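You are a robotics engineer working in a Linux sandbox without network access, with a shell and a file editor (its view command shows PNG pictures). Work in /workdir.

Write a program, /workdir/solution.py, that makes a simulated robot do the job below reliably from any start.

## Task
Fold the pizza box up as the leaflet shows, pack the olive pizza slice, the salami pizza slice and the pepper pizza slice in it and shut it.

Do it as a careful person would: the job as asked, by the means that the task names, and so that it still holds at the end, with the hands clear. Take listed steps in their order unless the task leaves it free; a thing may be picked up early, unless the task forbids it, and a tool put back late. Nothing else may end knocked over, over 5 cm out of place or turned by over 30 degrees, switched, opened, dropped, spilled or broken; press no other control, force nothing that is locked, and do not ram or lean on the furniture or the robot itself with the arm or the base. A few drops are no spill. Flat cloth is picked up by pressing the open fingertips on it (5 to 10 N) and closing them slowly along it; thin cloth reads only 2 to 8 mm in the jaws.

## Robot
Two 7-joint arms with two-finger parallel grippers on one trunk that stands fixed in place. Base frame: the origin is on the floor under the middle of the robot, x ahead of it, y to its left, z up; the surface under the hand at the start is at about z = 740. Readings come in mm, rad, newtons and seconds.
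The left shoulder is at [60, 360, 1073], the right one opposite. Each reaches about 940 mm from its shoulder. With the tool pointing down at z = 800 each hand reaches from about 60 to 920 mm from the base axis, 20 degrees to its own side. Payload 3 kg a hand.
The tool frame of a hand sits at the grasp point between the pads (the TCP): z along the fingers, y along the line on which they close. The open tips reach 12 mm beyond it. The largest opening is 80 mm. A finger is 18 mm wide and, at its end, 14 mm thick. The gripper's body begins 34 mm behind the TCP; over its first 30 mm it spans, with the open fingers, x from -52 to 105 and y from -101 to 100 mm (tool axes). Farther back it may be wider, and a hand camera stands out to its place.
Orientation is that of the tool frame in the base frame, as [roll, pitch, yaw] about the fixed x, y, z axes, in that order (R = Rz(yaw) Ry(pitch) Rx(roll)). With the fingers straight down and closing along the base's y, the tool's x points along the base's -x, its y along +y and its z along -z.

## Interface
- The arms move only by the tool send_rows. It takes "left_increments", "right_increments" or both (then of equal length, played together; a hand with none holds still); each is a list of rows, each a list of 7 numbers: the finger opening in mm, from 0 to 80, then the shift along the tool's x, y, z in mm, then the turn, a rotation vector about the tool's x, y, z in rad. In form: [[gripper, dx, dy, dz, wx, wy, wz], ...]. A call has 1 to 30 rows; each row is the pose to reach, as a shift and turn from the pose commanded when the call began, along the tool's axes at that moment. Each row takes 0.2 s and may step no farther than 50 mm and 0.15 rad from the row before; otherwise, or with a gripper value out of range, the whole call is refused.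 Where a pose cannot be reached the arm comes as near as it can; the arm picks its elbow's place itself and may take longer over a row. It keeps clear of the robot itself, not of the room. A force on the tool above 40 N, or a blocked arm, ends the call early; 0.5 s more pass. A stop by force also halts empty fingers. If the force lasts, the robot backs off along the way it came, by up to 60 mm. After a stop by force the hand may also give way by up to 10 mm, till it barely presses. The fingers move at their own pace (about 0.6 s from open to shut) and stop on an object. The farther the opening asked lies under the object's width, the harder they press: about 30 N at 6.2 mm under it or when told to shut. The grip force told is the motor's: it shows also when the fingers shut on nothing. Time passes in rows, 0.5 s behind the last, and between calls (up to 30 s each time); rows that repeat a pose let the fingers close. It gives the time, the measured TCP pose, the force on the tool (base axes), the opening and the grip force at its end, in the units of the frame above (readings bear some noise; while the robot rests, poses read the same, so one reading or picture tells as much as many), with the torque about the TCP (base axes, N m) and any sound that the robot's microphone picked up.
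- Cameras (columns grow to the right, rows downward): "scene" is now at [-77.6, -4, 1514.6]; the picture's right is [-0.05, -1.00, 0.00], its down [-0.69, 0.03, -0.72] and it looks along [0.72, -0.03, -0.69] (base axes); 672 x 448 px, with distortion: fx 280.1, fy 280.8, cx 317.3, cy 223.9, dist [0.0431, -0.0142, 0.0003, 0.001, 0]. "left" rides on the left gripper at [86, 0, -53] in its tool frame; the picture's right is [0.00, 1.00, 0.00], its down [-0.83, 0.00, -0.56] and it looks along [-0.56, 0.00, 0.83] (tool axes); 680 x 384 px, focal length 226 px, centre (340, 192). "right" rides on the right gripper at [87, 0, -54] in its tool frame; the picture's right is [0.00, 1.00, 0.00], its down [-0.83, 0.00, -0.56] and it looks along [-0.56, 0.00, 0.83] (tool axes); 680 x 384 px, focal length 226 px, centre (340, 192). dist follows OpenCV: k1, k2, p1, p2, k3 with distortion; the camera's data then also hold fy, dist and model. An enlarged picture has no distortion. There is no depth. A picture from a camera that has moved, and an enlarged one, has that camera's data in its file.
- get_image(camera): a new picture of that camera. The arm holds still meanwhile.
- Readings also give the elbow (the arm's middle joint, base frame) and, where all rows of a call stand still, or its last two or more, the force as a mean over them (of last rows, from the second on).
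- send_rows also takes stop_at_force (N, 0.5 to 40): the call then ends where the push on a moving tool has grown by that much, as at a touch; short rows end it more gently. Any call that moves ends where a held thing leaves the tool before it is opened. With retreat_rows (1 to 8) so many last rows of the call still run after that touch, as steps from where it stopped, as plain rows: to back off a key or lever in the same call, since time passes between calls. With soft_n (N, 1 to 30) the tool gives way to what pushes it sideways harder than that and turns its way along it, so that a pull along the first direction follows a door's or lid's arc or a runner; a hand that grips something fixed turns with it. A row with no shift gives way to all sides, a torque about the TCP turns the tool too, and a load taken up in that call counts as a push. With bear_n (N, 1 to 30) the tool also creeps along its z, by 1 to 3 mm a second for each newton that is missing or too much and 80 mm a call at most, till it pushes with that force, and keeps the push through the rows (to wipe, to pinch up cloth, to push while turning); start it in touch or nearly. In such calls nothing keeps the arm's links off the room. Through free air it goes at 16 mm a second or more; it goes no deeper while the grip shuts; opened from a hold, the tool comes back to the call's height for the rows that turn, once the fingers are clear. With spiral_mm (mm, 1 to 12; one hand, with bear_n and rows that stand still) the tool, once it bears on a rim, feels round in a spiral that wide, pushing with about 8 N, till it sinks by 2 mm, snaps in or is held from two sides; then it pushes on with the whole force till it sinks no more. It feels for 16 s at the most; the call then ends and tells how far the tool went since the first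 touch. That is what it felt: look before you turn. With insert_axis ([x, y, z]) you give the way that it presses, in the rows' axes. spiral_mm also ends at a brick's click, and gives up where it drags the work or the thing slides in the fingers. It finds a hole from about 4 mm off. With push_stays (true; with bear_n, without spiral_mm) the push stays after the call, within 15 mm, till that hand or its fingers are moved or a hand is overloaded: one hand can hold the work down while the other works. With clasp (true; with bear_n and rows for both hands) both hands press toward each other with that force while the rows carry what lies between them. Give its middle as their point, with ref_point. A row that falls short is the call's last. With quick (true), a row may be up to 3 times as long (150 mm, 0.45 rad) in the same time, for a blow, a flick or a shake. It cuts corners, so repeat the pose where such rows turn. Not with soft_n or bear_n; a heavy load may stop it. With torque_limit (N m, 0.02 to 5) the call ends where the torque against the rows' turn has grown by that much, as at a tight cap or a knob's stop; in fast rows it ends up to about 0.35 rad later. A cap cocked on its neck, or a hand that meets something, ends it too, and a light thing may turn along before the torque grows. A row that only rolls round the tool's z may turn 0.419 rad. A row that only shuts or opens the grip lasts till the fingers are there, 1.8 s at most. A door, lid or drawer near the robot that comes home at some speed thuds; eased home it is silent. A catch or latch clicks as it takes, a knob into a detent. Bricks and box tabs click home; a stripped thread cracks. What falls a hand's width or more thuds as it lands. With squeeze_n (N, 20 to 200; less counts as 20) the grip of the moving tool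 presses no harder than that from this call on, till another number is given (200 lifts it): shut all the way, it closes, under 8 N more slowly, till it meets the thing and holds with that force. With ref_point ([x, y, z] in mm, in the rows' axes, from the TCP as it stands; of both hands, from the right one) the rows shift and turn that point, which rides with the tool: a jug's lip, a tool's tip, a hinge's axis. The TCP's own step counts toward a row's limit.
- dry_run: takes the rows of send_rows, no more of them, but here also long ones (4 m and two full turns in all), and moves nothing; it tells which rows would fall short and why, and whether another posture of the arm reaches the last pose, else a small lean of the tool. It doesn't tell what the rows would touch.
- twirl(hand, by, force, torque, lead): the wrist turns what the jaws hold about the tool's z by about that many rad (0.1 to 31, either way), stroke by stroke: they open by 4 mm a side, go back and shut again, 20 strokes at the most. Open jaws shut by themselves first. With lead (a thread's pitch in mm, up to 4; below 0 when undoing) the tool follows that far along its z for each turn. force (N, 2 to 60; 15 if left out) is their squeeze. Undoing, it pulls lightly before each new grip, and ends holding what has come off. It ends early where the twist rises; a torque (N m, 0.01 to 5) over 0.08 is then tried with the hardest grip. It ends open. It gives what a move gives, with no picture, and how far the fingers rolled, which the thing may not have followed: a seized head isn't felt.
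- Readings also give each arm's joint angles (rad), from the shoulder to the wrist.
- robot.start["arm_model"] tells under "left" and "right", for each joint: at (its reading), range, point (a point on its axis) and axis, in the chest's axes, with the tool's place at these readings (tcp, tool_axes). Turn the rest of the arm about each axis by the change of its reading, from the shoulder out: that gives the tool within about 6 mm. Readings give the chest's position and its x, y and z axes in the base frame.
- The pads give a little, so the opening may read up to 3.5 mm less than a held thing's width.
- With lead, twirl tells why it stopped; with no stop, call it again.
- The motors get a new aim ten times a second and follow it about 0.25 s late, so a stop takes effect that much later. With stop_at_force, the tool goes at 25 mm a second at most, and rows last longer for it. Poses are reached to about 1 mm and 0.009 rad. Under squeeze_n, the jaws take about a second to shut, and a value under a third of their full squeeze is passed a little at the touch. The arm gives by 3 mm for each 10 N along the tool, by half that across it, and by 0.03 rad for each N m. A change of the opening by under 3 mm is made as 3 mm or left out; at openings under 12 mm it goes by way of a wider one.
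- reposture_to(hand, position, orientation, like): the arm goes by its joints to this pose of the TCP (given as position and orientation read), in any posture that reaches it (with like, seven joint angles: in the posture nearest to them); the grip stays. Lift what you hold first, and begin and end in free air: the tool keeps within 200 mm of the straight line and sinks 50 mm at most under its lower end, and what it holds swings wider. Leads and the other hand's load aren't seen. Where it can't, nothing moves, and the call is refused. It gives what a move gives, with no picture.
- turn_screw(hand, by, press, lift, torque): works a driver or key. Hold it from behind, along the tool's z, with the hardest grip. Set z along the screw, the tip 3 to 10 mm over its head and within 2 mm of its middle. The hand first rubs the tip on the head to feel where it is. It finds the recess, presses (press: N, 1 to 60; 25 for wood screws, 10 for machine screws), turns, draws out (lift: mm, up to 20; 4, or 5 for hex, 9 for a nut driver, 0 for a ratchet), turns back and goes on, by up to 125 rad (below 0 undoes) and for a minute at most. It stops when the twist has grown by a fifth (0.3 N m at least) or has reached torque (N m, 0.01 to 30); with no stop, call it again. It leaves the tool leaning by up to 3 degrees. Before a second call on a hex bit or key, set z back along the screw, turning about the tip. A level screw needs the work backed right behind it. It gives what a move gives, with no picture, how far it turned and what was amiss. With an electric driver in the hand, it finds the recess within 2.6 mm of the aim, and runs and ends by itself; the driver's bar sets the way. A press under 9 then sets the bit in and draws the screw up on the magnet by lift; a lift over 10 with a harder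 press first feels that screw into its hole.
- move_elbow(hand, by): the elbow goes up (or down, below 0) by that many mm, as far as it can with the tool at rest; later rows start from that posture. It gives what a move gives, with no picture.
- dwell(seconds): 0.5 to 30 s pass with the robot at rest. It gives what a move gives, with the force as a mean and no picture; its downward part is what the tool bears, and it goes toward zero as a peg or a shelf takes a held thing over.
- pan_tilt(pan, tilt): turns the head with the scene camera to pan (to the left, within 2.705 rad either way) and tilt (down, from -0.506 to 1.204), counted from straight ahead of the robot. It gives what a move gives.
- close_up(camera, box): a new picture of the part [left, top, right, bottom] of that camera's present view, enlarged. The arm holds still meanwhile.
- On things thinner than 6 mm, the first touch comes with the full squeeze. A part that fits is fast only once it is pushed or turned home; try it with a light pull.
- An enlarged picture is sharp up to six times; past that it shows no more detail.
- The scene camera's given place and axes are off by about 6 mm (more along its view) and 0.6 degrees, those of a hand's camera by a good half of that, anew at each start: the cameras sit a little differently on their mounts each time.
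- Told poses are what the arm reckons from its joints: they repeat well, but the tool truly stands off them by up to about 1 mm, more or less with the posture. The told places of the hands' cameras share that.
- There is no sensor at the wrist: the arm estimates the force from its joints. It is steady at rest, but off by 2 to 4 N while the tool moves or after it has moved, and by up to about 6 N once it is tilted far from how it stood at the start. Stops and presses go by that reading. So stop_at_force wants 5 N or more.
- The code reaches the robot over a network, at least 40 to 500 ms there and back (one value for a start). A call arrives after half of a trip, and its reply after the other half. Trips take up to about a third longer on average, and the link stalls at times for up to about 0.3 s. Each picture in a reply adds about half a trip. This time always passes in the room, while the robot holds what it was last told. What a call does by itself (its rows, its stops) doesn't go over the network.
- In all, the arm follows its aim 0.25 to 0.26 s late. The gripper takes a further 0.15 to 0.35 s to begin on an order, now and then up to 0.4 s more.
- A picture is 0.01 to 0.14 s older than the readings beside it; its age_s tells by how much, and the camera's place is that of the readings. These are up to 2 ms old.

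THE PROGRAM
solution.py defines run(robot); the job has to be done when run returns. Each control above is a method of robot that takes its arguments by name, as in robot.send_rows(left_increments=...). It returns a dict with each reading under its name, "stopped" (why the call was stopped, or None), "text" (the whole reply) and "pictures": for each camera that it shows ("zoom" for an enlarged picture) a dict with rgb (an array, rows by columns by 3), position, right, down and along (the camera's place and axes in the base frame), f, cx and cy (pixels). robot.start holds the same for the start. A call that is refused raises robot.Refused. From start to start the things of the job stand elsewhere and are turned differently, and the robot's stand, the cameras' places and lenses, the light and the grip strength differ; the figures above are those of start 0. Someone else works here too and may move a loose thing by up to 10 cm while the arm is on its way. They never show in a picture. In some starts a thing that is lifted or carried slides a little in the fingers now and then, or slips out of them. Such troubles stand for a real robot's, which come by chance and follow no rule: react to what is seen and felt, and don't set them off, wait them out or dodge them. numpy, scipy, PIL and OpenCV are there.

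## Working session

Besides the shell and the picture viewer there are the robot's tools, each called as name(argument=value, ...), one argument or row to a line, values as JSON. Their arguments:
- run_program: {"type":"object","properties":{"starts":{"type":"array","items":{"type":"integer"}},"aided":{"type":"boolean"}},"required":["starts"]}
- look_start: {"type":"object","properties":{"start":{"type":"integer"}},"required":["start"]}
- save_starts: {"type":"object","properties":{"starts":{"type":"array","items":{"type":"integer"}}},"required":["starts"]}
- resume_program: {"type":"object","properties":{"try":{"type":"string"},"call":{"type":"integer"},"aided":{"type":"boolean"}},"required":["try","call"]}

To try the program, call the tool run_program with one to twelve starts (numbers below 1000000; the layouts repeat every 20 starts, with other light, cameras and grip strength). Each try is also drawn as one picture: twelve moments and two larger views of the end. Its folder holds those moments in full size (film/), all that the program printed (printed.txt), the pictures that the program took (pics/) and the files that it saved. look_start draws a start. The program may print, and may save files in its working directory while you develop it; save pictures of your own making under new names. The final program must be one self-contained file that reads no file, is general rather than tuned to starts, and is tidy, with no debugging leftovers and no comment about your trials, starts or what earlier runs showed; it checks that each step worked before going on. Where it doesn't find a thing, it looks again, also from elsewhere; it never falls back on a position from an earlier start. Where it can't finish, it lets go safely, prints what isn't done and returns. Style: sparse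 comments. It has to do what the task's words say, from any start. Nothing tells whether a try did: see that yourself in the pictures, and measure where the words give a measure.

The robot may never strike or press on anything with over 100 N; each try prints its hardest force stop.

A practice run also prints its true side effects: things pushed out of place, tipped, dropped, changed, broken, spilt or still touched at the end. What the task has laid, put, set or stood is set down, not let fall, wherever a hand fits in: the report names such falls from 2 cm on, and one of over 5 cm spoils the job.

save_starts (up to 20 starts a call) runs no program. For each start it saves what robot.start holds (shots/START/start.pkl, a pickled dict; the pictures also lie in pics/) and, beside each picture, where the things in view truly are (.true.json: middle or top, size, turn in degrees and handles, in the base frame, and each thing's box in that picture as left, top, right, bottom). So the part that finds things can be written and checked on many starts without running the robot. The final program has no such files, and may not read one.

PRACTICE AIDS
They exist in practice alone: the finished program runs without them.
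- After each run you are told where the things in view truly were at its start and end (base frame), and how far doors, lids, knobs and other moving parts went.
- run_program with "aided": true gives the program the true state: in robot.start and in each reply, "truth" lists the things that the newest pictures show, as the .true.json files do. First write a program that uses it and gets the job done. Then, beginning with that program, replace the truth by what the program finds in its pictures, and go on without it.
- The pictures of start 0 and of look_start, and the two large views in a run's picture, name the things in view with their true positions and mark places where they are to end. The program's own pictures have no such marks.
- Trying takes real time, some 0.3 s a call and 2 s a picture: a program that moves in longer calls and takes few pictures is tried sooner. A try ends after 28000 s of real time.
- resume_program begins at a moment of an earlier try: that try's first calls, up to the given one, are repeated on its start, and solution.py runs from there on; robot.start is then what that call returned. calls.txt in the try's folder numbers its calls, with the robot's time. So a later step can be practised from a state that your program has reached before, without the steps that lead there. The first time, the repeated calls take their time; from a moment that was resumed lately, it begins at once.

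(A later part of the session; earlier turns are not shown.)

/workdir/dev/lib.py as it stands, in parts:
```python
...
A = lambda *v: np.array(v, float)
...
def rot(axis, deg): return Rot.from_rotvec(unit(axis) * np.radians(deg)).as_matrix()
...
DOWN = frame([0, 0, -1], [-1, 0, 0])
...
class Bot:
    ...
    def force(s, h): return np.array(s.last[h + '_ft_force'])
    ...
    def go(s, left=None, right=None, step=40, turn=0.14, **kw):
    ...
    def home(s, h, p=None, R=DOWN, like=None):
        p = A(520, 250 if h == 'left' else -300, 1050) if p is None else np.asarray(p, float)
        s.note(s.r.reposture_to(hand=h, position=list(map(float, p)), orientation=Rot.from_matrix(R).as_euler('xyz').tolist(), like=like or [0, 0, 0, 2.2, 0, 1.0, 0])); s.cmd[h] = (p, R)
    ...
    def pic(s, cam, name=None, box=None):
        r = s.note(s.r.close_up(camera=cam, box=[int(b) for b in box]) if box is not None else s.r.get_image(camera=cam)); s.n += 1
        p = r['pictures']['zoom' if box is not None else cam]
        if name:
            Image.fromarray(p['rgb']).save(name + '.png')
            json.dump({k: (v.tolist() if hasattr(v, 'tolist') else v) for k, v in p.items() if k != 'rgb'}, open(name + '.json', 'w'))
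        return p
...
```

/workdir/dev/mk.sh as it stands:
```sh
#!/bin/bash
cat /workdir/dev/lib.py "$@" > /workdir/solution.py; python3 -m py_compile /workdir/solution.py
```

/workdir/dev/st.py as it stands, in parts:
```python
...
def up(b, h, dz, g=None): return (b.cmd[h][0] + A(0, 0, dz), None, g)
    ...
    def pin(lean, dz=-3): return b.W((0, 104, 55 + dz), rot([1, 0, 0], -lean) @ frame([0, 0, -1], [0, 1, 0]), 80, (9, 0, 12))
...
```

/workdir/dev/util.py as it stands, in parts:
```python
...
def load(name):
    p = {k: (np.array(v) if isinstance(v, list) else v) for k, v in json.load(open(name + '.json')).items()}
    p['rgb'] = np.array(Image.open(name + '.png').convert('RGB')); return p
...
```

```bash
cd /workdir && cat dev/st.py && cat dev/go.sh && tail -20 solution.py
```

```text
O = (0, 0, 0)
EDGE = 503
def arc(a0, a1, d=8): return np.linspace(a0, a1, int(np.ceil(abs(a1 - a0) / d)) + 1)[1:]
def WW(b, w, g): return b.W(w[0], w[1], g, O)
def up(b, h, dz, g=None): return (b.cmd[h][0] + A(0, 0, dz), None, g)
def back(b, h, d, g=None): return (b.cmd[h][0] - d * b.cmd[h][1][:, 2], None, g)

def drag(b):
    b.box(); b.snap('a0')
    R = rot([0, 1, 0], -30) @ DOWN; at = (9, 0, 12)
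    b.go(right=[b.W((0, -85, 150), R, 80, at), b.W((0, -85, 14), R, 80, at)])
    b.go(right=[b.W((0, -85, 0), R, 80, at)] * 2, step=5); b.show('press', ['right'])
    b.c = A(EDGE + 108, -160, 740); b.B = np.eye(3)
    b.go(right=[b.W((0, -85, 0), R, 80, at)] * 3, step=12, turn=.03); b.show('dragged', ['right'])
    b.go(right=[up(b, 'right', 150)])
    b.snap('a1'); b.box()

def press(b, h, s, y, a0, a1, lean=0, hx=101.5, r=41):
    R = rot([0, 1, 0], s * lean) @ DOWN; at = (9 * s, 0, 12)
    def tip(a):
        t = np.radians(a - 90)
        if a < 90: return b.W((s * (hx + 50 * np.sin(-t) + 1.5), y, 34), R, 0, at)
        return b.W((s * (hx - r * np.sin(t) + 1.5 * np.cos(t)), y, 1.5 + r * np.cos(t) + 1.5 * np.sin(t)), R, 0, at)
    return tip


def place(b, h, c, yaw=0, lift=0, **kw):
    p, R = b.cmd[h]; pl, Rl = b.loc(p), b.B.T @ R
    c0, y0 = b.c.copy(), np.degrees(np.arctan2(b.B[1, 0], b.B[0, 0])); path = []
    for k in np.linspace(0, 1, 9):
        b.c = c0 + k * (A(*c, 740) - c0); b.B = rot([0, 0, 1], y0 + k * (yaw - y0))
        path.append(b.W(pl + A(0, 0, lift), Rl, None, O))
    b.one(h, path + [b.W(pl, Rl, None, O)], step=20, turn=.08)

def sweep(b, s, y, a, hx=101.5, L=50, r=42, g=80):
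    t = np.radians(a); d, n = A(np.cos(t), np.sin(t)), A(np.sin(t), -np.cos(t))
    k = np.clip((a - 85) / 25, 0, 1)
    e = (1 - k) * (L * d + A(4, -11)) + k * r * d + 1.5 * n
    return b.W((s * (hx + e[0]), y, 1.5 + e[1]), frame([0, 0, -1], [0, -1, 0]), g, (0, s * (g / 2 + 14), 12))

def sides(b):
    w = lambda a, g, r=40: WW(b, wall(-1, a, 50, r=r), g)
    b.go(left=[w(90, 70, 200), w(60, 70, 120), w(30, 70, 80)], right=[((420, -450, 1000), None, 70)])
    b.go(left=[w(30, 70), w(30, 70), w(30, 0), w(30, 0)], step=10)
    b.go(left=[w(a, 0) for a in [*arc(30, 123, 6), *arc(123, 70, 6)]])
    place(b, 'left', (EDGE + 100, -170), -90, lift=2); b.snap('b0', w=150); b.show('S', ['left'])
    v = lambda a, g, r=40: WW(b, wall(1, a, -135, r=r, cam=-1), g)
    b.go(right=[v(60, 70, 200), v(30, 70, 100)])
    b.go(right=[v(30, 70), v(30, 70), v(30, 0), v(30, 0)], step=10)
    b.go(right=[v(a, 0) for a in arc(30, 124, 6)]); b.show('120')
    b.go(right=[v(a, 0) for a in arc(124, 62, 6)] + [v(62, 40), v(62, 40, 100)]); b.snap('b2', w=150); b.show('free')

def over(b):
    w = lambda a, g, r=40: WW(b, wall(-1, a, 50, r=r), g)
    p = sweep(b, 1, 50, 45)
    b.go(right=[up(b, 'right', 60), (p[0] + A(0, 0, 70), p[1], 80), p], step=25)
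    b.go(right=[sweep(b, 1, 50, a) for a in arc(45, 110)], step=8); b.pic('right', 'b2'); b.show('swept')
    b.go(right=[sweep(b, 1, 50, a) for a in [*arc(110, 165), 165]], step=8); b.pic('right', 'b3'); b.show('swept')
    b.go(right=[sweep(b, 1, 50, a) for a in arc(165, 70)], step=10); b.go(right=[up(b, 'right', 80)], left=[w(70, 0)]); b.snap('b4'); b.show('free', [])

def earpose(b, s, e, a, th, g, cam, r=42, h=44):
    a, th = np.radians([a, th]); u, n = A(s * np.cos(a), 0, np.sin(a)), A(-s * np.sin(a), 0, np.cos(a))
    d = A(0, e, 0) * np.cos(th) + n * np.sin(th)
    return b.W(A(s * 101.5, e * 103.5, 1.5) + r * d + h * u, frame(-u, cam * d), g, O)

def ear(b, h, s, e, cam, rest=62, top=142, th0=0):
    p = lambda a, th, g, **k: earpose(b, s, e, a, th, g, cam, **k)
    b.one(h, [p(rest + 5, th0, 40, h=110), p(rest, th0, 40, h=80)])
    b.one(h, [p(rest, th0, 40), p(rest, th0, 40), p(rest, th0, 0), p(rest, th0, 0)], step=15); print(b.last[h + '_finger_gap'])
    b.one(h, [p(85, th0, 0)] + [p(85, t, 0) for t in arc(th0, top)] + [p(85, top, 0)]); b.snap(f'e{s}{e}'); b.show('ear', [h])
    b.one(h, [p(85, t, 0) for t in arc(top, 75)] + [p(rest + 3, 75, 0), p(rest + 3, 75, 30), p(rest + 3, 75, 30), p(rest + 3, 75, 30, h=110)]); b.snap(f'f{s}{e}'); b.show('  free', [])

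def ears(b):
    ear(b, 'right', 1, 1, -1, rest=83, th0=-15)
    b.go(right=[((450, -450, 1000), DOWN, 40)])
    place(b, 'left', (EDGE + 130, -170), 0, lift=2)
    b.go(left=[(None, None, 40), (None, None, 40), back(b, 'left', 70, 40), b.W((-150, 200, 130), DOWN, 40)]); b.snap('c0'); b.show('free', [])
    v = lambda a, g, r=38: WW(b, wall(-1, a, -70, r=r, cam=-1), g)
    b.go(right=[v(70, 40, 150), v(60, 40, 80)])
    b.go(right=[v(60, 40), v(60, 40), v(60, 0), v(60, 0), v(75, 0), v(88, 0)], step=15); b.show('hold'); print(b.last['right_finger_gap'])
    ear(b, 'left', -1, 1, -1, rest=85)

def front(b):
    b.sync('left')
    p, R = wall(-1, 90, -70, cam=-1)
    lift = lambda t: b.W(p + A(101.5, 0, 0) + A(101.5, 0, 0) + rot([0, 1, 0], t) @ A(-203, 0, 0), R, 0, O)
    def shovel(th):
        X = -55 + 50 * np.clip((th - 25) / 35, 0, 1)
        lean = min(35, 90 - th); t = np.radians(th); Q = rot([1, 0, 0], -lean)
        e = A(X, 106.5 + 107.5 * np.cos(t), 1.5 + 107.5 * np.sin(t)) + Q @ A(0, 1.5, -15)
        return b.W(e, Q @ DOWN, 80, (0, 40, 12))
    s0 = shovel(13)
    b.go(right=[lift(t) for t in arc(0, 18, 5)], left=[(s0[0] + b.D(0, 40, 60), s0[1], 80)])
    b.go(left=[(s0[0] + b.D(0, 40, 0), s0[1], 80), s0], step=12); b.pic('left', 'g0'); b.show('under')
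    b.go(right=[lift(t) for t in arc(18, 0, 3)]); b.pic('left', 'g1'); b.show('laid')
    b.go(left=[shovel(t) for t in arc(13, 85, 5)]); b.pic('left', 'g2'); b.show('raised')
    b.go(left=[shovel(t) for t in arc(85, 30, 10)] + [(None, None, 80)]); b.go(left=[up(b, 'left', 70)]); b.snap('g3', (0, 80, 30), 80); b.show('free', [])

def roll(b):
    X = 0
    def q(psi, g, r=None):
        t = np.radians(psi); k = np.clip((psi - 70) / 20, 0, 1); r = r or 44 - 4 * k
        p = A(X, 106.5, 52.5) + 7 * A(0, -np.sin(t / 2), np.cos(t / 2)) + r * A(0, -np.sin(t), np.cos(t)) + 1.5 * A(0, np.cos(t), np.sin(t))
        if g is None: g = max(13, 109 - p[1])
        return b.W(p, DOWN, g, (0, -g / 2 - 14 * (1 - k), 12))
    def push(th): return b.W((X, 108 + 95 * np.cos(np.radians(th)) + 10 * np.cos(np.radians(th)), 1.5 + 95 * np.sin(np.radians(th))), DOWN, 70, (0, -49, 12))
    p = b.W((X, 225, 40), DOWN, 70, (0, -49, 12))
    b.go(left=[(p[0] + A(0, 0, 60), p[1], 70), p])
    b.go(left=[push(t) for t in arc(30, 90)] + [q(a, 70) for a in arc(0, 60)], step=10); b.pic('left', 'h0'); b.show('60')
    b.go(left=[q(a, 70) for a in arc(60, 95)], step=8); b.pic('left', 'h1'); b.show('95')
    b.go(left=[q(a, 70) for a in arc(95, 120)], step=8); b.pic('left', 'h2'); b.show('120')
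    b.go(left=[q(120, g) for g in (64, 58, 52)] + [q(a, None) for a in arc(120, 150, 4)], step=8); b.pic('left', 'h3'); b.show('150')
    b.go(left=[q(a, None) for a in arc(150, 178, 4)] + [(None, None, 0)] * 2, step=8); b.pic('left', 'h4'); b.show('shut'); print(b.last['left_finger_gap'])
    b.go(left=[(None, None, 40)] * 3 + [up(b, 'left', 70)]); b.pic('left', 'h5'); b.show('free', [])

def lock(b):
    def rep(t): b.pic('left', 'k' + t.split()[0]); b.show(t, ['left'], 'FW WT IW'); print('     gap', b.last['left_finger_gap'], b.last['left_finger_force'])
    b.grip['left'] = 0; rep('0')
    b.go(left=[(None, None, 0)] * 4, squeeze_n=200); rep('1 sq200')
    b.go(left=[(None, None, 3)] * 4); rep('2 g3')
    b.go(left=[up(b, 'left', 5)] + [(None, None, 3)] * 2, step=2); rep('3 up')
    b.go(left=[(None, None, 30)] * 2 + [up(b, 'left', -8)] + [(None, None, 3)] * 3, step=3); rep('4 again')
    b.go(left=[(None, None, 40)] * 3); rep('5 free')

def lock2(b):
    def rep(t):
        x = b.last['text']; b.snap('k' + t.split()[0], (0, 80, 20), 45); b.show(t, ['left'], 'FW WT IW'); print('     ', [k for k in b.last if 'left' not in k and 'right' not in k], x[:80].replace('\n', ' '))
    b.go(left=[up(b, 'left', 70), (None, None, 0)]); rep('0')
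    b.go(left=[b.W((0, 99, 62), DOWN, 0)], step=15)
    b.go(left=[b.W((0, 99, 48), DOWN, 0)] * 3, step=4); print(b.last['text'][-300:]); rep('1 press')
    b.go(left=[b.W((0, 200, 150), DOWN, 0)]); rep('2 free')
    b.pic('left', 'k3')

def backears(b):
    b.box(); b.sync('left')
    b.go(right=[(None, None, 30)] * 2 + [up(b, 'right', 80), b.W((-100, -200, 130), wall(-1, 90, 0, cam=-1)[1], 30)]); b.sync('right')
    b.snap('m0'); b.box()
    w = lambda g, r=40: WW(b, wall(-1, 90, 75, r=r), g)
    b.go(left=[w(30, 130), w(30, 80)]); b.go(left=[w(30), w(30), w(0), w(0)], step=15)
    ear(b, 'right', -1, -1, -1, rest=89); ear(b, 'right', 1, -1, 1, rest=89)

def panel(b, el, h, d0, a, r, g, cam, off=0):
    Q = rot([1, 0, 0], -el); n = A(0, 0, 1); d0 = A(*d0); t = np.radians(a)
    d = d0 * np.cos(t) + n * np.sin(t)
    p = A(0, -106.5, 1.5) + Q @ (A(h[0], h[1] + 106.5, 0) + r * d + off * n)
    return b.W(p, Q @ frame(-d, cam * np.cross(n, d0)), g, O)

def crimp(f):
    p = lambda r, g, n: f(0, r, g, n - g / 2)
    return [p(75, 38, 21), p(45, 38, 21)], [p(*w) for w in ((30, 38, 21), (14, 38, 21), (8, 34, 22), (2, 30, 25), (-4, 27, 25), (-8, 24, 23), (-9, 18, 17), (-10, 12, 11), (-10, 0, 2), (-10, 0, 2), (-10, 0, 2))]

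def lidup(b):
    b.go(right=[((450, -450, 1000), DOWN, 70)])
    place(b, 'left', (EDGE + 130, -120), -35, lift=2)
    f = lambda el, a, g, r=30, off=0: panel(b, el, (0, -360), (0, -1, 0), a, r, g, -1, off)
    b.go(right=[f(-2, 60, 70, 200), f(-2, 15, 70, 100)])
    b.go(right=[f(-2, 15, 70), f(-2, 15, 70), f(-2, 15, 0), f(-2, 15, 0)], step=12); print(b.last['right_finger_gap'])
    b.go(right=[f(e, 15, 0) for e in arc(-2, 90, 5)], step=25); b.snap('n0', w=150); b.show('up')
    b.go(right=[f(e, 15, 0) for e in arc(90, 35, 5)] + [f(35, a, 0) for a in arc(15, 105)], step=25); b.snap('n1', w=150); b.show('flap')
    b.go(right=[f(35, a, 0) for a in arc(105, 52)] + [f(35, 52, 60), f(35, 52, 60), f(35, 52, 60, 90)]); b.snap('n2', w=150); b.show('free', [])

def tuck(b, s, cam):
    def p(y, g, clear=1.5, z=20): return b.W((s * (103 + clear - g / 2), y, z), frame([0, 0, -1], [0, -cam, 0]), g)
    b.go(right=[p(-135, 42, 4, 110), p(-135, 42, 4, 65)])
    b.go(right=[p(-135, 42, 4), p(-120, 42, 3), p(-90, 41), p(-84, 37), p(-78, 33), p(-74, 29, 1), p(-70, 25, .5), p(-68, 21, 0), p(-68, 17, 0), p(-68, 17, 0)], step=8)
    b.snap(f't{s}', (0, -80, 20), 70); b.show('tuck', only='LBE RBE LS RS'); print(b.last['right_finger_gap'], b.last['right_finger_force'])
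    b.go(right=[p(-74, 29), p(-84, 37), p(-90, 42, 3), p(-125, 42, 4), p(-125, 42, 4, 110)], step=12)
    b.snap(f'u{s}', (0, -80, 20), 70); b.show('  free', [], 'LBE RBE LS RS')

def tucks(b):
    tuck(b, 1, 1); tuck(b, -1, 1)

def lidf(b, bl, h, d0, a, r, g, cam, off=0):
    Q = rot([1, 0, 0], -sum(bl)); n = A(0, 0, 1); d0 = A(*d0); t = np.radians(a)
    d = d0 * np.cos(t) + n * np.sin(t)
    p = A(0, -106.5, 1.5) + rot([1, 0, 0], -bl[0]) @ A(0, -51, 0) + Q @ (A(h[0], h[1] + 157.5, 0) + r * d + off * n)
    return b.W(p, Q @ frame(-d, cam * np.cross(n, d0)), g, O)
def wing(b, s, bl, a, g, r=32, off=0, y=-275): return lidf(b, bl, (s * 96.7, y), (s, 0, 0), a, r, g, -s, off)

def lidup2(b):
    b.go(right=[((450, -450, 1000), DOWN, 70)])
    place(b, 'left', (EDGE + 150, -150), -90, lift=2)
    w = lambda be, a, g, r=32: wing(b, 1, (be, 0), a, g, r)
    b.go(right=[w(0, 60, 70, 200), w(0, 30, 70, 100)])
    b.go(right=[w(0, 30, 70), w(0, 30, 70), w(0, 30, 0), w(0, 30, 0)], step=12); print(b.last['right_finger_gap'])
    b.go(right=[w(e, 30, 0) for e in arc(0, 20, 4)], step=15); b.snap('n0', w=150); b.show('20')
    b.go(right=[w(e, 30 - (e - 20) / 4, 0) for e in arc(20, 90, 5)], step=20); b.snap('n1', w=150); b.show('90')
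    b.go(right=[w(e, 15, 0) for e in arc(90, 40, 5)], step=20); b.snap('n2', w=150); b.show('40')

def wings(b):
    bl = (40, 0)
    b.go(left=[(None, None, 30)] * 2 + [up(b, 'left', 90, 30)]); b.sync('left')
    w = lambda a, g, r=32, off=0: wing(b, -1, bl, a, g, r, off, -265)
    v = lambda a, g, r=32, off=0: wing(b, 1, bl, a, g, r, off, -275)
    b.go(left=[((600, 80, 950), frame([0, 0, -1], [0, 1, 0]), 60), ((480, 100, 980), DOWN, 60), w(50, 60, 150), w(20, 60, 100)])
    b.go(left=[w(20, 60), w(20, 60), w(20, 0), w(20, 0)], step=12); print(b.last['left_finger_gap'])
    for h, f in (('right', v), ('left', w)):
        b.one(h, [f(a, 0) for a in [*arc(20, 122, 6), 122]]); b.snap('w0' + h, (0, -200, 100), 130); b.show('fold', only='LLW RLW BW lid')
        b.one(h, [f(a, 0) for a in arc(122, 64)] + [f(64, 42), f(64, 42), f(64, 42, 80), f(30, 42, 100, 11)])
        near, push = crimp(lambda a, r, g, off: f(a, g, r, off))
        b.one(h, near, step=15); b.snap('w1' + h, (0, -200, 100), 130); b.show('near', only='LLW RLW BW lid')
        b.one(h, push[:4], step=6); b.show('half', only='LLW RLW BW lid')
        b.one(h, push[4:], step=6); b.snap('w2' + h, (0, -200, 100), 130); b.show('crimp', only='LLW RLW BW lid'); print(b.last[h + '_finger_gap'])
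    b.go(right=[v(0, 20, -10, 8), v(0, 30, -6, 12), v(0, 36, 2, 10), v(0, 40, 14, 6), v(0, 40, 60, 6), v(30, 56, 150, 20)], step=10); b.snap('w3', (0, -200, 100), 130); b.show('free', only='LLW RLW BW lid')

def flap(b):
    bl = (40, 0); out = ((20, -10, 8), (30, -6, 12), (36, 2, 10), (40, 14, 6), (40, 60, 6))
    b.go(left=[wing(b, -1, bl, 0, *w, -265) for w in out], step=10)
    b.home('left'); b.home('right'); b.snap('q', (0, -60, 60), 130); b.box()
    w = lambda g, r=40: WW(b, wall(-1, 90, 75, r=r), g)
    b.go(left=[((600, 80, 950), frame([0, 0, -1], [0, 1, 0]), 30), w(30, 150), w(30, 80)]); b.go(left=[w(30), w(30), w(0), w(0)], step=15)
    place(b, 'left', (640, -100), -10, lift=1); b.snap('p1', (0, -120, 60), 130); b.show('placed', ['left'], 'BW lid')
    def f(a, g, r=30, off=0, x=0): return lidf(b, (24, 0), (x, -360), (0, -1, 0), a, r, g, -1, off)
    b.go(right=[f(30, 70, 150), f(15, 70, 80)])
    b.go(right=[f(15, 70), f(15, 70), f(15, 0), f(15, 0)], step=12); print(b.last['right_finger_gap'])
    b.go(right=[f(a, 0) for a in [*arc(15, 120, 6), 120]]); b.snap('p1', (0, -200, 100), 130); b.show('fold', only='LF BW lid')
    b.go(right=[f(a, 0) for a in arc(120, 62)] + [f(62, 42), f(62, 42), f(62, 42, 100)])
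    b.go(left=[w(30), w(30), w(30, 130)]); b.snap('p4', (0, -120, 60), 130); b.show('free', [])

def shut(b):
    b.home('right', (560, -560, 1000)); b.box()
    def pin(lean, dz=-3): return b.W((0, 104, 55 + dz), rot([1, 0, 0], -lean) @ frame([0, 0, -1], [0, 1, 0]), 80, (9, 0, 12))
    b.go(left=[pin(50, 70), pin(50, 12)]); b.go(left=[pin(50)] * 2, step=4)
    def q(be, la, s, p):
        z = A(0, np.cos(np.radians(p)), -np.sin(np.radians(p)))
        e = A(0, -106.5, 1.5) + rot([1, 0, 0], -be) @ A(0, -51, 0) + rot([1, 0, 0], -be - la) @ A(0, -s, -1.5)
        return b.W(e, frame(z, np.cross([1, 0, 0], z)), 0, (9 * np.clip((90 - be - la + p) / 15, -1, 1), 0, 12))
    p = q(15, 0, 180, 18)
    b.go(right=[(p[0] + b.D(0, -70, 100), p[1], 0), (p[0] + b.D(0, -60, 15), p[1], 0)], step=25); b.go(right=[p], step=15)
    def leg(*k):
        k = np.array(k, float); return [q(*(k[i] + t * (k[i + 1] - k[i]))) for i in range(len(k) - 1) for t in np.linspace(0, 1, 5)[1:]]
    b.go(right=leg((15, 0, 180, 18), (45, 2, 178, 20), (75, 10, 165, 20), (89, 20, 150, 30)), step=20); b.snap('q0', (0, -60, 80), 130); b.show('up', only='BW lid LF')
    b.go(right=leg((89, 20, 150, 30), (90, 58, 125, 52)), step=12)
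    def straddle(ph, g=80, p=62, s=71):
        z = A(0, np.cos(np.radians(p)), -np.sin(np.radians(p))); R = frame(z, [-1, 0, 0]); t = np.radians(ph)
        return b.W((0, -106.5 + s * np.cos(t) - 1.5 * np.sin(t), 52.5 + s * np.sin(t) + 1.5 * np.cos(t)), R, g, (0, np.sign(R[1, 1]) * g / 2, 12))
    def L(y, z, lean=35): return b.W((0, y, z), rot([1, 0, 0], -lean) @ frame([0, 0, -1], [0, 1, 0]), 80, (-9, 0, 12))
    b.go(left=[pin(50, 8), L(150, 85)], step=15)
    b.go(right=[straddle(32, 0, 70, 118), straddle(30, 0, 70, 100)] + [straddle(28, g, 70, 100 - g * .33) for g in (20, 40, 60, 80, 80)], step=8); b.snap('q0', (0, 0, 60), 80); b.show('strad', only='BW lid LF')
    b.go(right=[straddle(22, p=66), straddle(15), straddle(15)], step=5); b.snap('q1', (0, 0, 60), 80); b.show('15', only='BW lid LF')
    def push(ph, a, r=21):
        t, g = np.radians([ph, ph + 90 - a]); return L(-106.5 + 202.5 * np.cos(t) + r * np.sin(g) + 1.5 * np.cos(g), 52.5 + 202.5 * np.sin(t) - r * np.cos(g) + 1.5 * np.sin(g))
    b.go(left=[L(118, 92)] + [push(15, a) for a in arc(62, 108, 6)] + [push(15, 108)], step=5); b.snap('q2', (0, 60, 60), 60); b.show('pushed', only='BW lid LF')
    b.go(left=[push(t, 93 + t) for t in arc(15, 9.5, 1)], right=[straddle(t) for t in arc(15, 9.5, 1)], step=5); b.snap('q3', (0, 60, 60), 60); b.show('down', only='BW lid LF')
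    b.go(left=[L(105, 70), L(125, 80), L(125, 110), L(70, 110)], step=8); b.snap('q4', (0, 60, 60), 60); b.show('off', only='BW lid LF')
    b.go(left=[L(70, 90), L(72, 60), L(72, 60)], right=[None, straddle(8), straddle(8)], step=5); b.snap('q5', (0, 0, 60), 90); b.show('home', only='BW lid LF')
    b.go(left=[L(72, 70), back(b, 'left', 200)], right=[back(b, 'right', 15), back(b, 'right', 220)], step=15); b.snap('q6', (0, 0, 60), 90); b.show('free', [])
    for i in range(2): b.note(b.r.dwell(seconds=30)); b.snap('q7', (0, 0, 60), 90); print([b.T[k]['now'] for k in ('lid', 'back wall')])
#!/bin/bash
# usage: go.sh "stage1 stage2" [rundir checkpoint]
cd /workdir
python3 - "$@" > dev/cfg.py <<'P'
import sys
print('STAGES =', sys.argv[1].split()); print('RESUME =', tuple(sys.argv[2:4]) or None)
P
dev/mk.sh dev/st.py dev/cfg.py dev/main.py
    b.go(right=[straddle(22, p=66), straddle(15), straddle(15)], step=5); b.snap('q1', (0, 0, 60), 80); b.show('15', only='BW lid LF')
    def push(ph, a, r=21):
        t, g = np.radians([ph, ph + 90 - a]); return L(-106.5 + 202.5 * np.cos(t) + r * np.sin(g) + 1.5 * np.cos(g), 52.5 + 202.5 * np.sin(t) - r * np.cos(g) + 1.5 * np.sin(g))
    b.go(left=[L(118, 92)] + [push(15, a) for a in arc(62, 108, 6)] + [push(15, 108)], step=5); b.snap('q2', (0, 60, 60), 60); b.show('pushed', only='BW lid LF')
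    b.go(left=[push(t, 93 + t) for t in arc(15, 9.5, 1)], right=[straddle(t) for t in arc(15, 9.5, 1)], step=5); b.snap('q3', (0, 60, 60), 60); b.show('down', only='BW lid LF')
    b.go(left=[L(105, 70), L(125, 80), L(125, 110), L(70, 110)], step=8); b.snap('q4', (0, 60, 60), 60); b.show('off', only='BW lid LF')
    b.go(left=[L(70, 90), L(72, 60), L(72, 60)], right=[None, straddle(8), straddle(8)], step=5); b.snap('q5', (0, 0, 60), 90); b.show('home', only='BW lid LF')
    b.go(left=[L(72, 70), back(b, 'left', 200)], right=[back(b, 'right', 15), back(b, 'right', 220)], step=15); b.snap('q6', (0, 0, 60), 90); b.show('free', [])
    for i in range(2): b.note(b.r.dwell(seconds=30)); b.snap('q7', (0, 0, 60), 90); print([b.T[k]['now'] for k in ('lid', 'back wall')])
STAGES = ['shut']
RESUME = ('036_start15', 'flap')

def run(robot):
    b = Bot(robot); todo = STAGES
    if RESUME:
        b.restore(f'/workdir/runs/{RESUME[0]}/ck_{RESUME[1]}.pkl')
    for f in todo:
        try: globals()[f](b)
        except RuntimeError as e: print('ABORT', f, e, b.last['left_joint angles'], b.last['right_joint angles']); b.pic('scene', 'abort'); return
        b.ck(f)
```

resume_program(
  try="036_start15",
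  call=155,
  aided=true,
)

```text
start 15: the program ran to its end; ended at 489 s after 27 calls; force stops 1, the hardest at 42 N; side effects: none; picture: runs/037_start15/film.png
truly, at the start (base frame, mm): pizza box middle [637.0, -25.0, 741.0], turned 180.0 degrees; olive pizza slice middle [870.0, 259.0, 753.0], turned 64.0 degrees; pizza box inside top [637.0, -26.0, 743.0], turned 180.0 degrees; salami pizza slice middle [792.0, 292.0, 753.0], turned 67.0 degrees; pepper pizza slice middle [715.0, 324.0, 753.0], turned 70.0 degrees; pizza box right back ear middle [509.0, -156.0, 741.0], turned to 0.0 degrees (shut 90.0, open 0.0); pizza box back wall middle [636.0, -157.0, 741.0], turned to -0.0 degrees (shut 90.0, open 0.0); pizza box right lid wing middle [519.0, -287.0, 741.0], turned to 0.0 degrees (shut 90.0, open 0.0); pizza box right side middle [509.0, -24.0, 741.0], turned to -0.0 degrees (shut 90.0, open 0.0); pizza box lid middle [636.0, -284.0, 741.0], turned to 0.0 degrees (shut 90.0, open 0.0); pizza box left back ear middle [763.0, -157.0, 741.0], turned to 0.0 degrees (shut 90.0, open 0.0); pizza box left lid wing middle [753.0, -288.0, 741.0], turned to 0.0 degrees (shut 90.0, open 0.0); pizza box inner wall middle [637.0, 165.0, 741.0], turned to 0.0 degrees (shut 90.0, open 0.0); pizza box lid flap middle [636.0, -406.0, 741.0], turned to 0.0 degrees (shut 90.0, open 0.0); pizza box left side middle [764.0, -25.0, 741.0], turned to 0.0 degrees (shut 90.0, open 0.0); pizza box right front ear middle [510.0, 108.0, 741.0], turned to -0.0 degrees (shut 90.0, open 0.0)
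truly, at the end (base frame, mm): pizza box middle [638.0, -94.0, 741.0], turned 170.0 degrees; olive pizza slice middle [870.0, 259.0, 753.0], turned 64.0 degrees; pizza box inside top [638.0, -96.0, 743.0], turned 170.0 degrees; salami pizza slice middle [792.0, 292.0, 753.0], turned 67.0 degrees; pepper pizza slice middle [715.0, 324.0, 753.0], turned 70.0 degrees; pizza box lid flap middle [617.0, -217.0, 992.0], turned to 64.9 degrees (shut 90.0, open 0.0); pizza box lid middle [614.0, -234.0, 881.0], turned to 40.3 degrees (shut 90.0, open 0.0); pizza box left lid wing middle [708.0, -230.0, 885.0], turned to 103.2 degrees (shut 90.0, open 0.0); pizza box right lid wing middle [526.0, -199.0, 885.0], turned to 101.2 degrees (shut 90.0, open 0.0); pizza box wall top middle [655.0, 8.0, 793.0], turned to 80.9 degrees (shut 90.0, open 0.0); pizza box front wall middle [656.0, 11.0, 767.0], turned to 89.5 degrees (shut 90.0, open 0.0); pizza box inner wall middle [655.0, 4.0, 769.0], turned to 98.2 degrees (shut 90.0, open 0.0); pizza box back wall middle [617.0, -216.0, 761.0], turned to 48.6 degrees (shut 90.0, open 0.0); pizza box left back ear middle [692.0, -209.0, 766.0], turned to 88.3 degrees (shut 90.0, open 0.0); pizza box right back ear middle [548.0, -185.0, 767.0], turned to 87.7 degrees (shut 90.0, open 0.0); pizza tray middle [792.0, 292.0, 745.0], turned 67.0 degrees
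truly, parts that move: pizza box right back ear turns from 90 (shut) to 0 (open) degrees: 0 at the start, 0 to 90 on the way, 87.7 at the end; pizza box back wall turns from 90 (shut) to 0 (open) degrees: -0 at the start, -0 to 90.5 on the way, 48.6 at the end; pizza box right lid wing turns from 90 (shut) to 0 (open) degrees: 0 at the start, 0 to 172 on the way, 101.2 at the end; pizza box right side turns from 90 (shut) to 0 (open) degrees: -0 at the start, -0 to 89.7 on the way, 89.3 at the end; pizza box lid turns from 90 (shut) to 0 (open) degrees: 0 at the start, -1.6 to 72.5 on the way, 40.3 at the end; pizza box left back ear turns from 90 (shut) to 0 (open) degrees: 0 at the start, 0 to 89.8 on the way, 88.3 at the end; pizza box left lid wing turns from 90 (shut) to 0 (open) degrees: 0 at the start, 0 to 103.5 on the way, 103.2 at the end; pizza box inner wall turns from 90 (shut) to 0 (open) degrees: 0 at the start, 0 to 98.3 on the way, 98.2 at the end
[148] up box [0. 0. 3.] 170.0 1 BW=90 lid=18 LF=62 | l [ 0.5 99.  61.3] F[-0.1  0.6  6.1] | r [  0.7 -63.  190. ] F[-2.1 -1.5  3.5]
[152] strad box [-3. 36.  1.] 170.0 0 BW=88 lid=51 LF=62 | l [ -0.1 157.1  80.2] F[-0.8 -1.7 -2. ] | r [  0.4 -79.6  74.9] F[-0.6  0.2  1.6]
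[154] 15 box [-3. 37.  1.] 170.0 0 BW=90 lid=60 LF=62 | l [ -0.1 157.1  80.3] F[-1.  -1.9 -1.7] | r [  0.9 -73.2  54. ] F[-0.7 -0.4  5. ]
[156] pushed box [-2. 36.  1.] 170.0 0 BW=84 lid=65 LF=87 | l [  2.6 104.3  82.6] F[-4.9 15.2  4.4] | r [  1.9 -79.   55. ] F[ -1.5 -14.1   6. ]
[158] down box [-1. 35.  9.] 170.0 4 BW=85 lid=72 LF=83 | l [  3.5 110.2  65. ] F[-4.7 16.1  6.5] | r [  2.3 -79.3  51. ] F[ -2.7 -17.4  10.9]
[160] off box [-1. 37.  1.] 170.0 0 BW=86 lid=53 LF=99 | l [  1.9  86.6 109.5] F[-5.1 19.7  4.2] | r [  3.5 -79.7  58.8] F[ -8.3 -20.3  26.1]
   stopped: stopped in row 11 (left hand): the force on the tool passed its limit at 42 N (the reading
[162] home box [ 2. 29.  1.] 170.0 0 BW=84 lid=67 LF=88 | l [ 7.9 96.  75.9] F[-2.   3.4  2.6] | r [  5.6 -86.1  52.5] F[-1.7 -5.4  3.2]
[164] free box [-4.  4.  1.] 170.0 0 BW=49 FW=90 IW=98 LBE=88 LLW=103 lid=40 LF=65 RBE=88 RLW=101 WT=81
[40.3, 48.6]
[40.3, 48.6]
== checkpoint shut t=488.5
```

```bash
cd /workdir && cat dev/mont.py && python3 dev/mont.py - q0 q1 q2 q3 q4 q5 && head -30 runs/037_start15/printed.txt
```

```text
import sys, glob
from PIL import Image
run = sorted(glob.glob('/workdir/runs/*'))[-1] if sys.argv[1] == '-' else glob.glob('/workdir/runs/' + sys.argv[1] + '*')[0]
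ims = [Image.open(f'{run}/{n}.png').convert('RGB') for n in sys.argv[2:]]
c = 1 if len(ims) == 1 else 2 if len(ims) <= 4 else 3
w = {1: 900, 2: 600, 3: 448}[c]; h = w * 2 // 3
m = Image.new('RGB', (c * w, -(-len(ims) // c) * h))
for i, im in enumerate(ims):
    k = min(w / im.width, h / im.height); m.paste(im.resize((int(im.width * k), int(im.height * k)), Image.LANCZOS), (i % c * w, i // c * h))
m.save('/workdir/m.png')
[148] up box [0. 0. 3.] 170.0 1 BW=90 lid=18 LF=62 | l [ 0.5 99.  61.3] F[-0.1  0.6  6.1] | r [  0.7 -63.  190. ] F[-2.1 -1.5  3.5]
[152] strad box [-3. 36.  1.] 170.0 0 BW=88 lid=51 LF=62 | l [ -0.1 157.1  80.2] F[-0.8 -1.7 -2. ] | r [  0.4 -79.6  74.9] F[-0.6  0.2  1.6]
[154] 15 box [-3. 37.  1.] 170.0 0 BW=90 lid=60 LF=62 | l [ -0.1 157.1  80.3] F[-1.  -1.9 -1.7] | r [  0.9 -73.2  54. ] F[-0.7 -0.4  5. ]
[156] pushed box [-2. 36.  1.] 170.0 0 BW=84 lid=65 LF=87 | l [  2.6 104.3  82.6] F[-4.9 15.2  4.4] | r [  1.9 -79.   55. ] F[ -1.5 -14.1   6. ]
[158] down box [-1. 35.  9.] 170.0 4 BW=85 lid=72 LF=83 | l [  3.5 110.2  65. ] F[-4.7 16.1  6.5] | r [  2.3 -79.3  51. ] F[ -2.7 -17.4  10.9]
[160] off box [-1. 37.  1.] 170.0 0 BW=86 lid=53 LF=99 | l [  1.9  86.6 109.5] F[-5.1 19.7  4.2] | r [  3.5 -79.7  58.8] F[ -8.3 -20.3  26.1]
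   stopped: stopped in row 11 (left hand): the force on the tool passed its limit at 42 N (the reading
[162] home box [ 2. 29.  1.] 170.0 0 BW=84 lid=67 LF=88 | l [ 7.9 96.  75.9] F[-2.   3.4  2.6] | r [  5.6 -86.1  52.5] F[-1.7 -5.4  3.2]
[164] free box [-4.  4.  1.] 170.0 0 BW=49 FW=90 IW=98 LBE=88 LLW=103 lid=40 LF=65 RBE=88 RLW=101 WT=81
[40.3, 48.6]
[40.3, 48.6]
== checkpoint shut t=488.5
```

View /workdir/m.png

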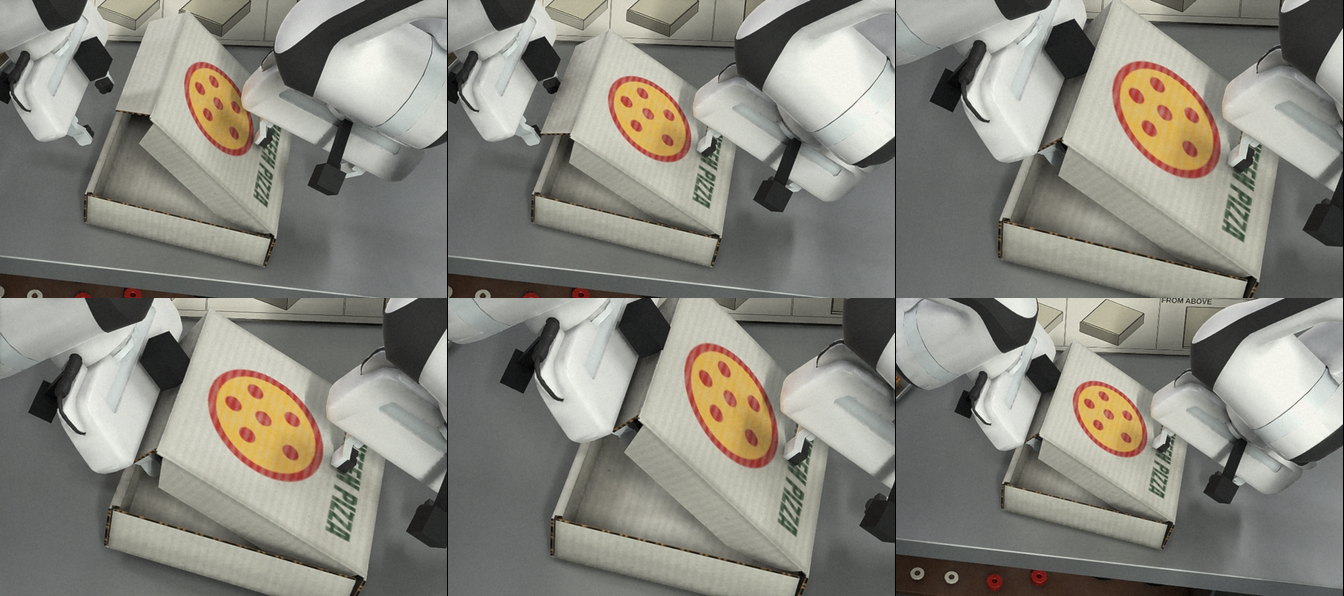

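```bash
cd /workdir
cat dev/mk.sh dev/main.py dev/util.py; python3 - <<'E'
import json
t=json.load(open('/workdir/shots/15/pics/000_scene.true.json'))
for x in (t if isinstance(t,list) else t['things']):
    if 'slice' in x['name'] or 'tray' in x['name'] or 'leaf' in x['name'] or x['name'] in('pizza box','pizza box inside'): print(x)
print([x['name'] for x in (t if isinstance(t,list) else t['things'])])
E
ls shots/15/pics runs/037_start15 | head -50
```

```text
#!/bin/bash
cat /workdir/dev/lib.py "$@" > /workdir/solution.py; python3 -m py_compile /workdir/solution.py

def run(robot):
    b = Bot(robot); todo = STAGES
    if RESUME:
        b.restore(f'/workdir/runs/{RESUME[0]}/ck_{RESUME[1]}.pkl')
    for f in todo:
        try: globals()[f](b)
        except RuntimeError as e: print('ABORT', f, e, b.last['left_joint angles'], b.last['right_joint angles']); b.pic('scene', 'abort'); return
        b.ck(f)
import sys, json, numpy as np, cv2
from PIL import Image
exec(open('/workdir/dev/lib.py').read())
def load(name):
    p = {k: (np.array(v) if isinstance(v, list) else v) for k, v in json.load(open(name + '.json')).items()}
    p['rgb'] = np.array(Image.open(name + '.png').convert('RGB')); return p
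def ortho(p, o, ex, ey, xr, yr, res):
    xs = np.arange(xr[0], xr[1], res); ys = np.arange(yr[0], yr[1], res)
    X, Y = np.meshgrid(xs, ys)
    P = np.asarray(o) + X.reshape(-1, 1) * np.asarray(ex) + Y.reshape(-1, 1) * np.asarray(ey)
    uv = project(p, P).astype(np.float32) - 0.5
    return cv2.remap(p['rgb'], uv[:, 0].reshape(X.shape), uv[:, 1].reshape(X.shape), cv2.INTER_CUBIC)
def grid(im, xr, yr, res, d=20):
    im = im.copy()
    for x in range(int(np.ceil(xr[0] / d)) * d, int(xr[1]), d):
        u = int(round((x - xr[0]) / res)); ov = im.copy(); cv2.line(ov, (u, 0), (u, im.shape[0]), (255, 0, 0), 1); im = cv2.addWeighted(ov, .3, im, .7, 0); cv2.putText(im, str(x), (u + 2, 12), 0, .4, (255, 255, 0))
    for y in range(int(np.ceil(yr[0] / d)) * d, int(yr[1]), d):
        v = int(round((y - yr[0]) / res)); ov = im.copy(); cv2.line(ov, (0, v), (im.shape[1], v), (255, 0, 0), 1); im = cv2.addWeighted(ov, .3, im, .7, 0); cv2.putText(im, str(y), (2, v - 2), 0, .4, (255, 255, 0))
    return im
{'name': 'pizza box', 'centre': [637.0, -25.0, 741.0], 'size': [203.0, 213.0, 3.0], 'yaw': 180.0, 'tilt': 0, 'foot_top_z': [740.0, 743.0], 'box': [316, 223, 383, 274]}
{'name': 'olive pizza slice', 'centre': [870.0, 259.0, 753.0], 'size': [104.0, 48.0, 17.0], 'yaw': 64.0, 'tilt': 0, 'foot_top_z': [744.0, 761.0], 'box': [271, 188, 298, 204]}
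{'name': 'pizza box inside', 'top': [637.0, -26.0, 743.0], 'size': [176.0, 176.0], 'yaw': 180.0}
{'name': 'salami pizza slice', 'centre': [792.0, 292.0, 753.0], 'size': [104.0, 48.0, 17.0], 'yaw': 67.0, 'tilt': 0, 'foot_top_z': [744.0, 761.0], 'box': [258, 198, 286, 216]}
{'name': 'pepper pizza slice', 'centre': [715.0, 324.0, 753.0], 'size': [104.0, 48.0, 17.0], 'yaw': 70.0, 'tilt': 0, 'foot_top_z': [744.0, 761.0], 'box': [244, 211, 274, 229]}
['pizza box', 'olive pizza slice', 'pizza box inside', 'salami pizza slice', 'pepper pizza slice', 'pizza box right back ear', 'pizza box back wall', 'pizza box right lid wing', 'pizza box right side', 'pizza box lid', 'pizza box left back ear', 'pizza box left lid wing', 'pizza box inner wall', 'pizza box lid flap', 'pizza box left side', 'pizza box right front ear']
runs/037_start15:
calls.txt
ck_shut.pkl
film
film.png
pics
printed.txt
q0.json
q0.png
q1.json
q1.png
q2.json
q2.png
q3.json
q3.png
q4.json
q4.png
q5.json
q5.png
q6.json
q6.png
q7.json
q7.png
solution.py

shots/15/pics:
000_left.json
000_left.png
000_left.true.json
000_right.json
000_right.png
000_right.true.json
000_scene.json
000_scene.png
000_scene.true.json
```

View /workdir/shots/15/pics/000_scene.png

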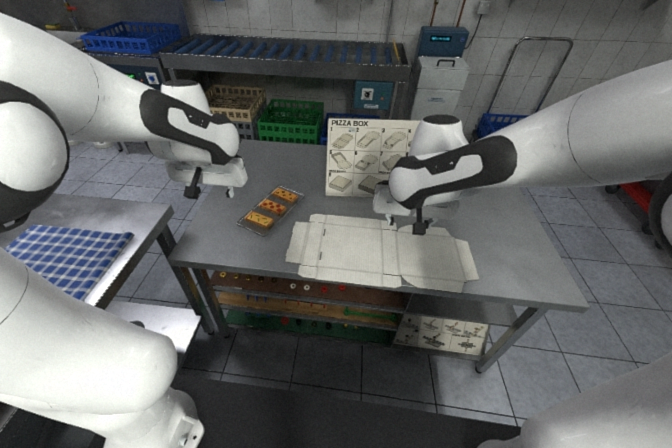

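```bash
cd /workdir && cat >> dev/st.py <<'E'

def slicetest(b):
    for name, gs in (('pepper', (51, 47, 44)), ('salami', (51, 0))):
        t = b.T[name + ' pizza slice']; c = A(*t['centre']); R = rot([0, 0, 1], t['yaw'] - 180 + 0) @ DOWN
        if R[1, 0] < 0: R = rot([0, 0, 1], 180) @ R
        b.go(left=[(c + A(0, 0, 120), R, 66)]); b.pic('left', 'a' + name)
        b.go(left=[(c + A(0, 0, 30), R, 66), (c + A(0, 0, 6), R, 66)], step=15)
        for g in gs:
            b.go(left=[(None, None, g)] * 4, squeeze_n=20); print(g, b.last['left_finger_gap'], b.last['left_finger_force'], b.force('left'))
        b.pic('left', 'b' + name)
        b.go(left=[up(b, 'left', 30)] + [(None, None, None)] * 4, step=10); print('up', b.last['left_finger_gap'], b.last['left_finger_force'], b.force('left'))
        b.pic('left'); print(b.T[name + ' pizza slice'])
        b.go(left=[up(b, 'left', -29), (None, None, 66), (None, None, 66), (None, None, 66), up(b, 'left', 60)], step=10); b.pic('left', 'c' + name)
E
dev/go.sh slicetest
```

```text
(no output)
```

run_program(
  starts=[15],
  aided=true,
)

```text
start 15: the program ran to its end; ended at 38 s after 22 calls; force stops 0; side effects: pizza salami broken; picture: runs/038_start15/film.png
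truly, at the start (base frame, mm): pizza box middle [637.0, -25.0, 741.0], turned 180.0 degrees; olive pizza slice middle [870.0, 259.0, 753.0], turned 64.0 degrees; pizza box inside top [637.0, -26.0, 743.0], turned 180.0 degrees; salami pizza slice middle [792.0, 292.0, 753.0], turned 67.0 degrees; pepper pizza slice middle [715.0, 324.0, 753.0], turned 70.0 degrees; pizza box right back ear middle [509.0, -156.0, 741.0], turned to 0.0 degrees (shut 90.0, open 0.0); pizza box back wall middle [636.0, -157.0, 741.0], turned to -0.0 degrees (shut 90.0, open 0.0); pizza box right lid wing middle [519.0, -287.0, 741.0], turned to 0.0 degrees (shut 90.0, open 0.0); pizza box right side middle [509.0, -24.0, 741.0], turned to -0.0 degrees (shut 90.0, open 0.0); pizza box lid middle [636.0, -284.0, 741.0], turned to 0.0 degrees (shut 90.0, open 0.0); pizza box left back ear middle [763.0, -157.0, 741.0], turned to 0.0 degrees (shut 90.0, open 0.0); pizza box left lid wing middle [753.0, -288.0, 741.0], turned to 0.0 degrees (shut 90.0, open 0.0); pizza box inner wall middle [637.0, 165.0, 741.0], turned to 0.0 degrees (shut 90.0, open 0.0); pizza box lid flap middle [636.0, -406.0, 741.0], turned to 0.0 degrees (shut 90.0, open 0.0); pizza box left side middle [764.0, -25.0, 741.0], turned to 0.0 degrees (shut 90.0, open 0.0); pizza box right front ear middle [510.0, 108.0, 741.0], turned to -0.0 degrees (shut 90.0, open 0.0)
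truly, at the end (base frame, mm): pizza box middle [637.0, -25.0, 741.0], turned 180.0 degrees; olive pizza slice middle [870.0, 259.0, 753.0], turned 64.0 degrees; pizza box inside top [637.0, -26.0, 743.0], turned 180.0 degrees; salami pizza slice middle [792.0, 292.0, 753.0], turned 67.0 degrees; pepper pizza slice middle [715.0, 325.0, 753.0], turned 70.0 degrees; pizza tray middle [792.0, 292.0, 745.0], turned 67.0 degrees; pizza box left front ear middle [764.0, 108.0, 741.0], turned to -0.0 degrees (shut 90.0, open 0.0); pizza box inner wall middle [637.0, 165.0, 741.0], turned to 0.0 degrees (shut 90.0, open 0.0); pizza box right back ear middle [509.0, -156.0, 741.0], turned to 0.0 degrees (shut 90.0, open 0.0); pizza box wall top middle [637.0, 137.0, 741.0], turned to -0.0 degrees (shut 90.0, open 0.0); pizza box back wall middle [636.0, -157.0, 741.0], turned to -0.0 degrees (shut 90.0, open 0.0); pizza box front wall middle [637.0, 108.0, 741.0], turned to -0.0 degrees (shut 90.0, open 0.0); pizza box right lid wing middle [519.0, -287.0, 741.0], turned to 0.0 degrees (shut 90.0, open 0.0); pizza box right side middle [509.0, -24.0, 741.0], turned to -0.0 degrees (shut 90.0, open 0.0); pizza box lid middle [636.0, -284.0, 741.0], turned to 0.0 degrees (shut 90.0, open 0.0); pizza box left back ear middle [763.0, -157.0, 741.0], turned to 0.0 degrees (shut 90.0, open 0.0)
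truly, parts that move: pizza box right back ear turns from 90 (shut) to 0 (open) degrees: 0 at the start, 0 to 0 on the way, 0 at the end; pizza box back wall turns from 90 (shut) to 0 (open) degrees: -0 at the start, -0 to -0 on the way, -0 at the end; pizza box right lid wing turns from 90 (shut) to 0 (open) degrees: 0 at the start, 0 to 0 on the way, 0 at the end; pizza box right side turns from 90 (shut) to 0 (open) degrees: -0 at the start, -0 to -0 on the way, -0 at the end; pizza box lid turns from 90 (shut) to 0 (open) degrees: 0 at the start, 0 to 0 on the way, 0 at the end; pizza box left back ear turns from 90 (shut) to 0 (open) degrees: 0 at the start, 0 to 0 on the way, 0 at the end; pizza box left lid wing turns from 90 (shut) to 0 (open) degrees: 0 at the start, 0 to 0 on the way, 0 at the end; pizza box inner wall turns from 90 (shut) to 0 (open) degrees: 0 at the start, 0 to 0 on the way, 0 at the end
51 50.7 0.1 [-2.5  0.3 -0.1]
47 47.1 1.7 [-2.7  0.2  0. ]
   stopped: stopped in row 3 (left hand): the held thing left the tool; the commanded pose is now the 
44 43.9 3.4 [-2.7  0.1 -0.2]
up 44.1 3.8 [-2.9 -1.1 -1.3]
{'name': 'pepper pizza slice', 'centre': [715.0, 325.0, 782.0], 'size': [104.0, 48.0, 17.0], 'yaw': 70.0, 'tilt': 0, 'foot_top_z': [773.0, 791.0]}
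51 50.9 0.0 [-1.7  0.   2.8]
0 29.8 17.2 [-1.7  0.   2.7]
up 21.7 17.2 [-0.8 -1.1  0.6]
{'name': 'salami pizza slice', 'centre': [792.0, 292.0, 782.0], 'size': [104.0, 48.0, 17.0], 'yaw': 67.0, 'tilt': 0, 'foot_top_z': [773.0, 791.0]}
== checkpoint slicetest t=37.4
```

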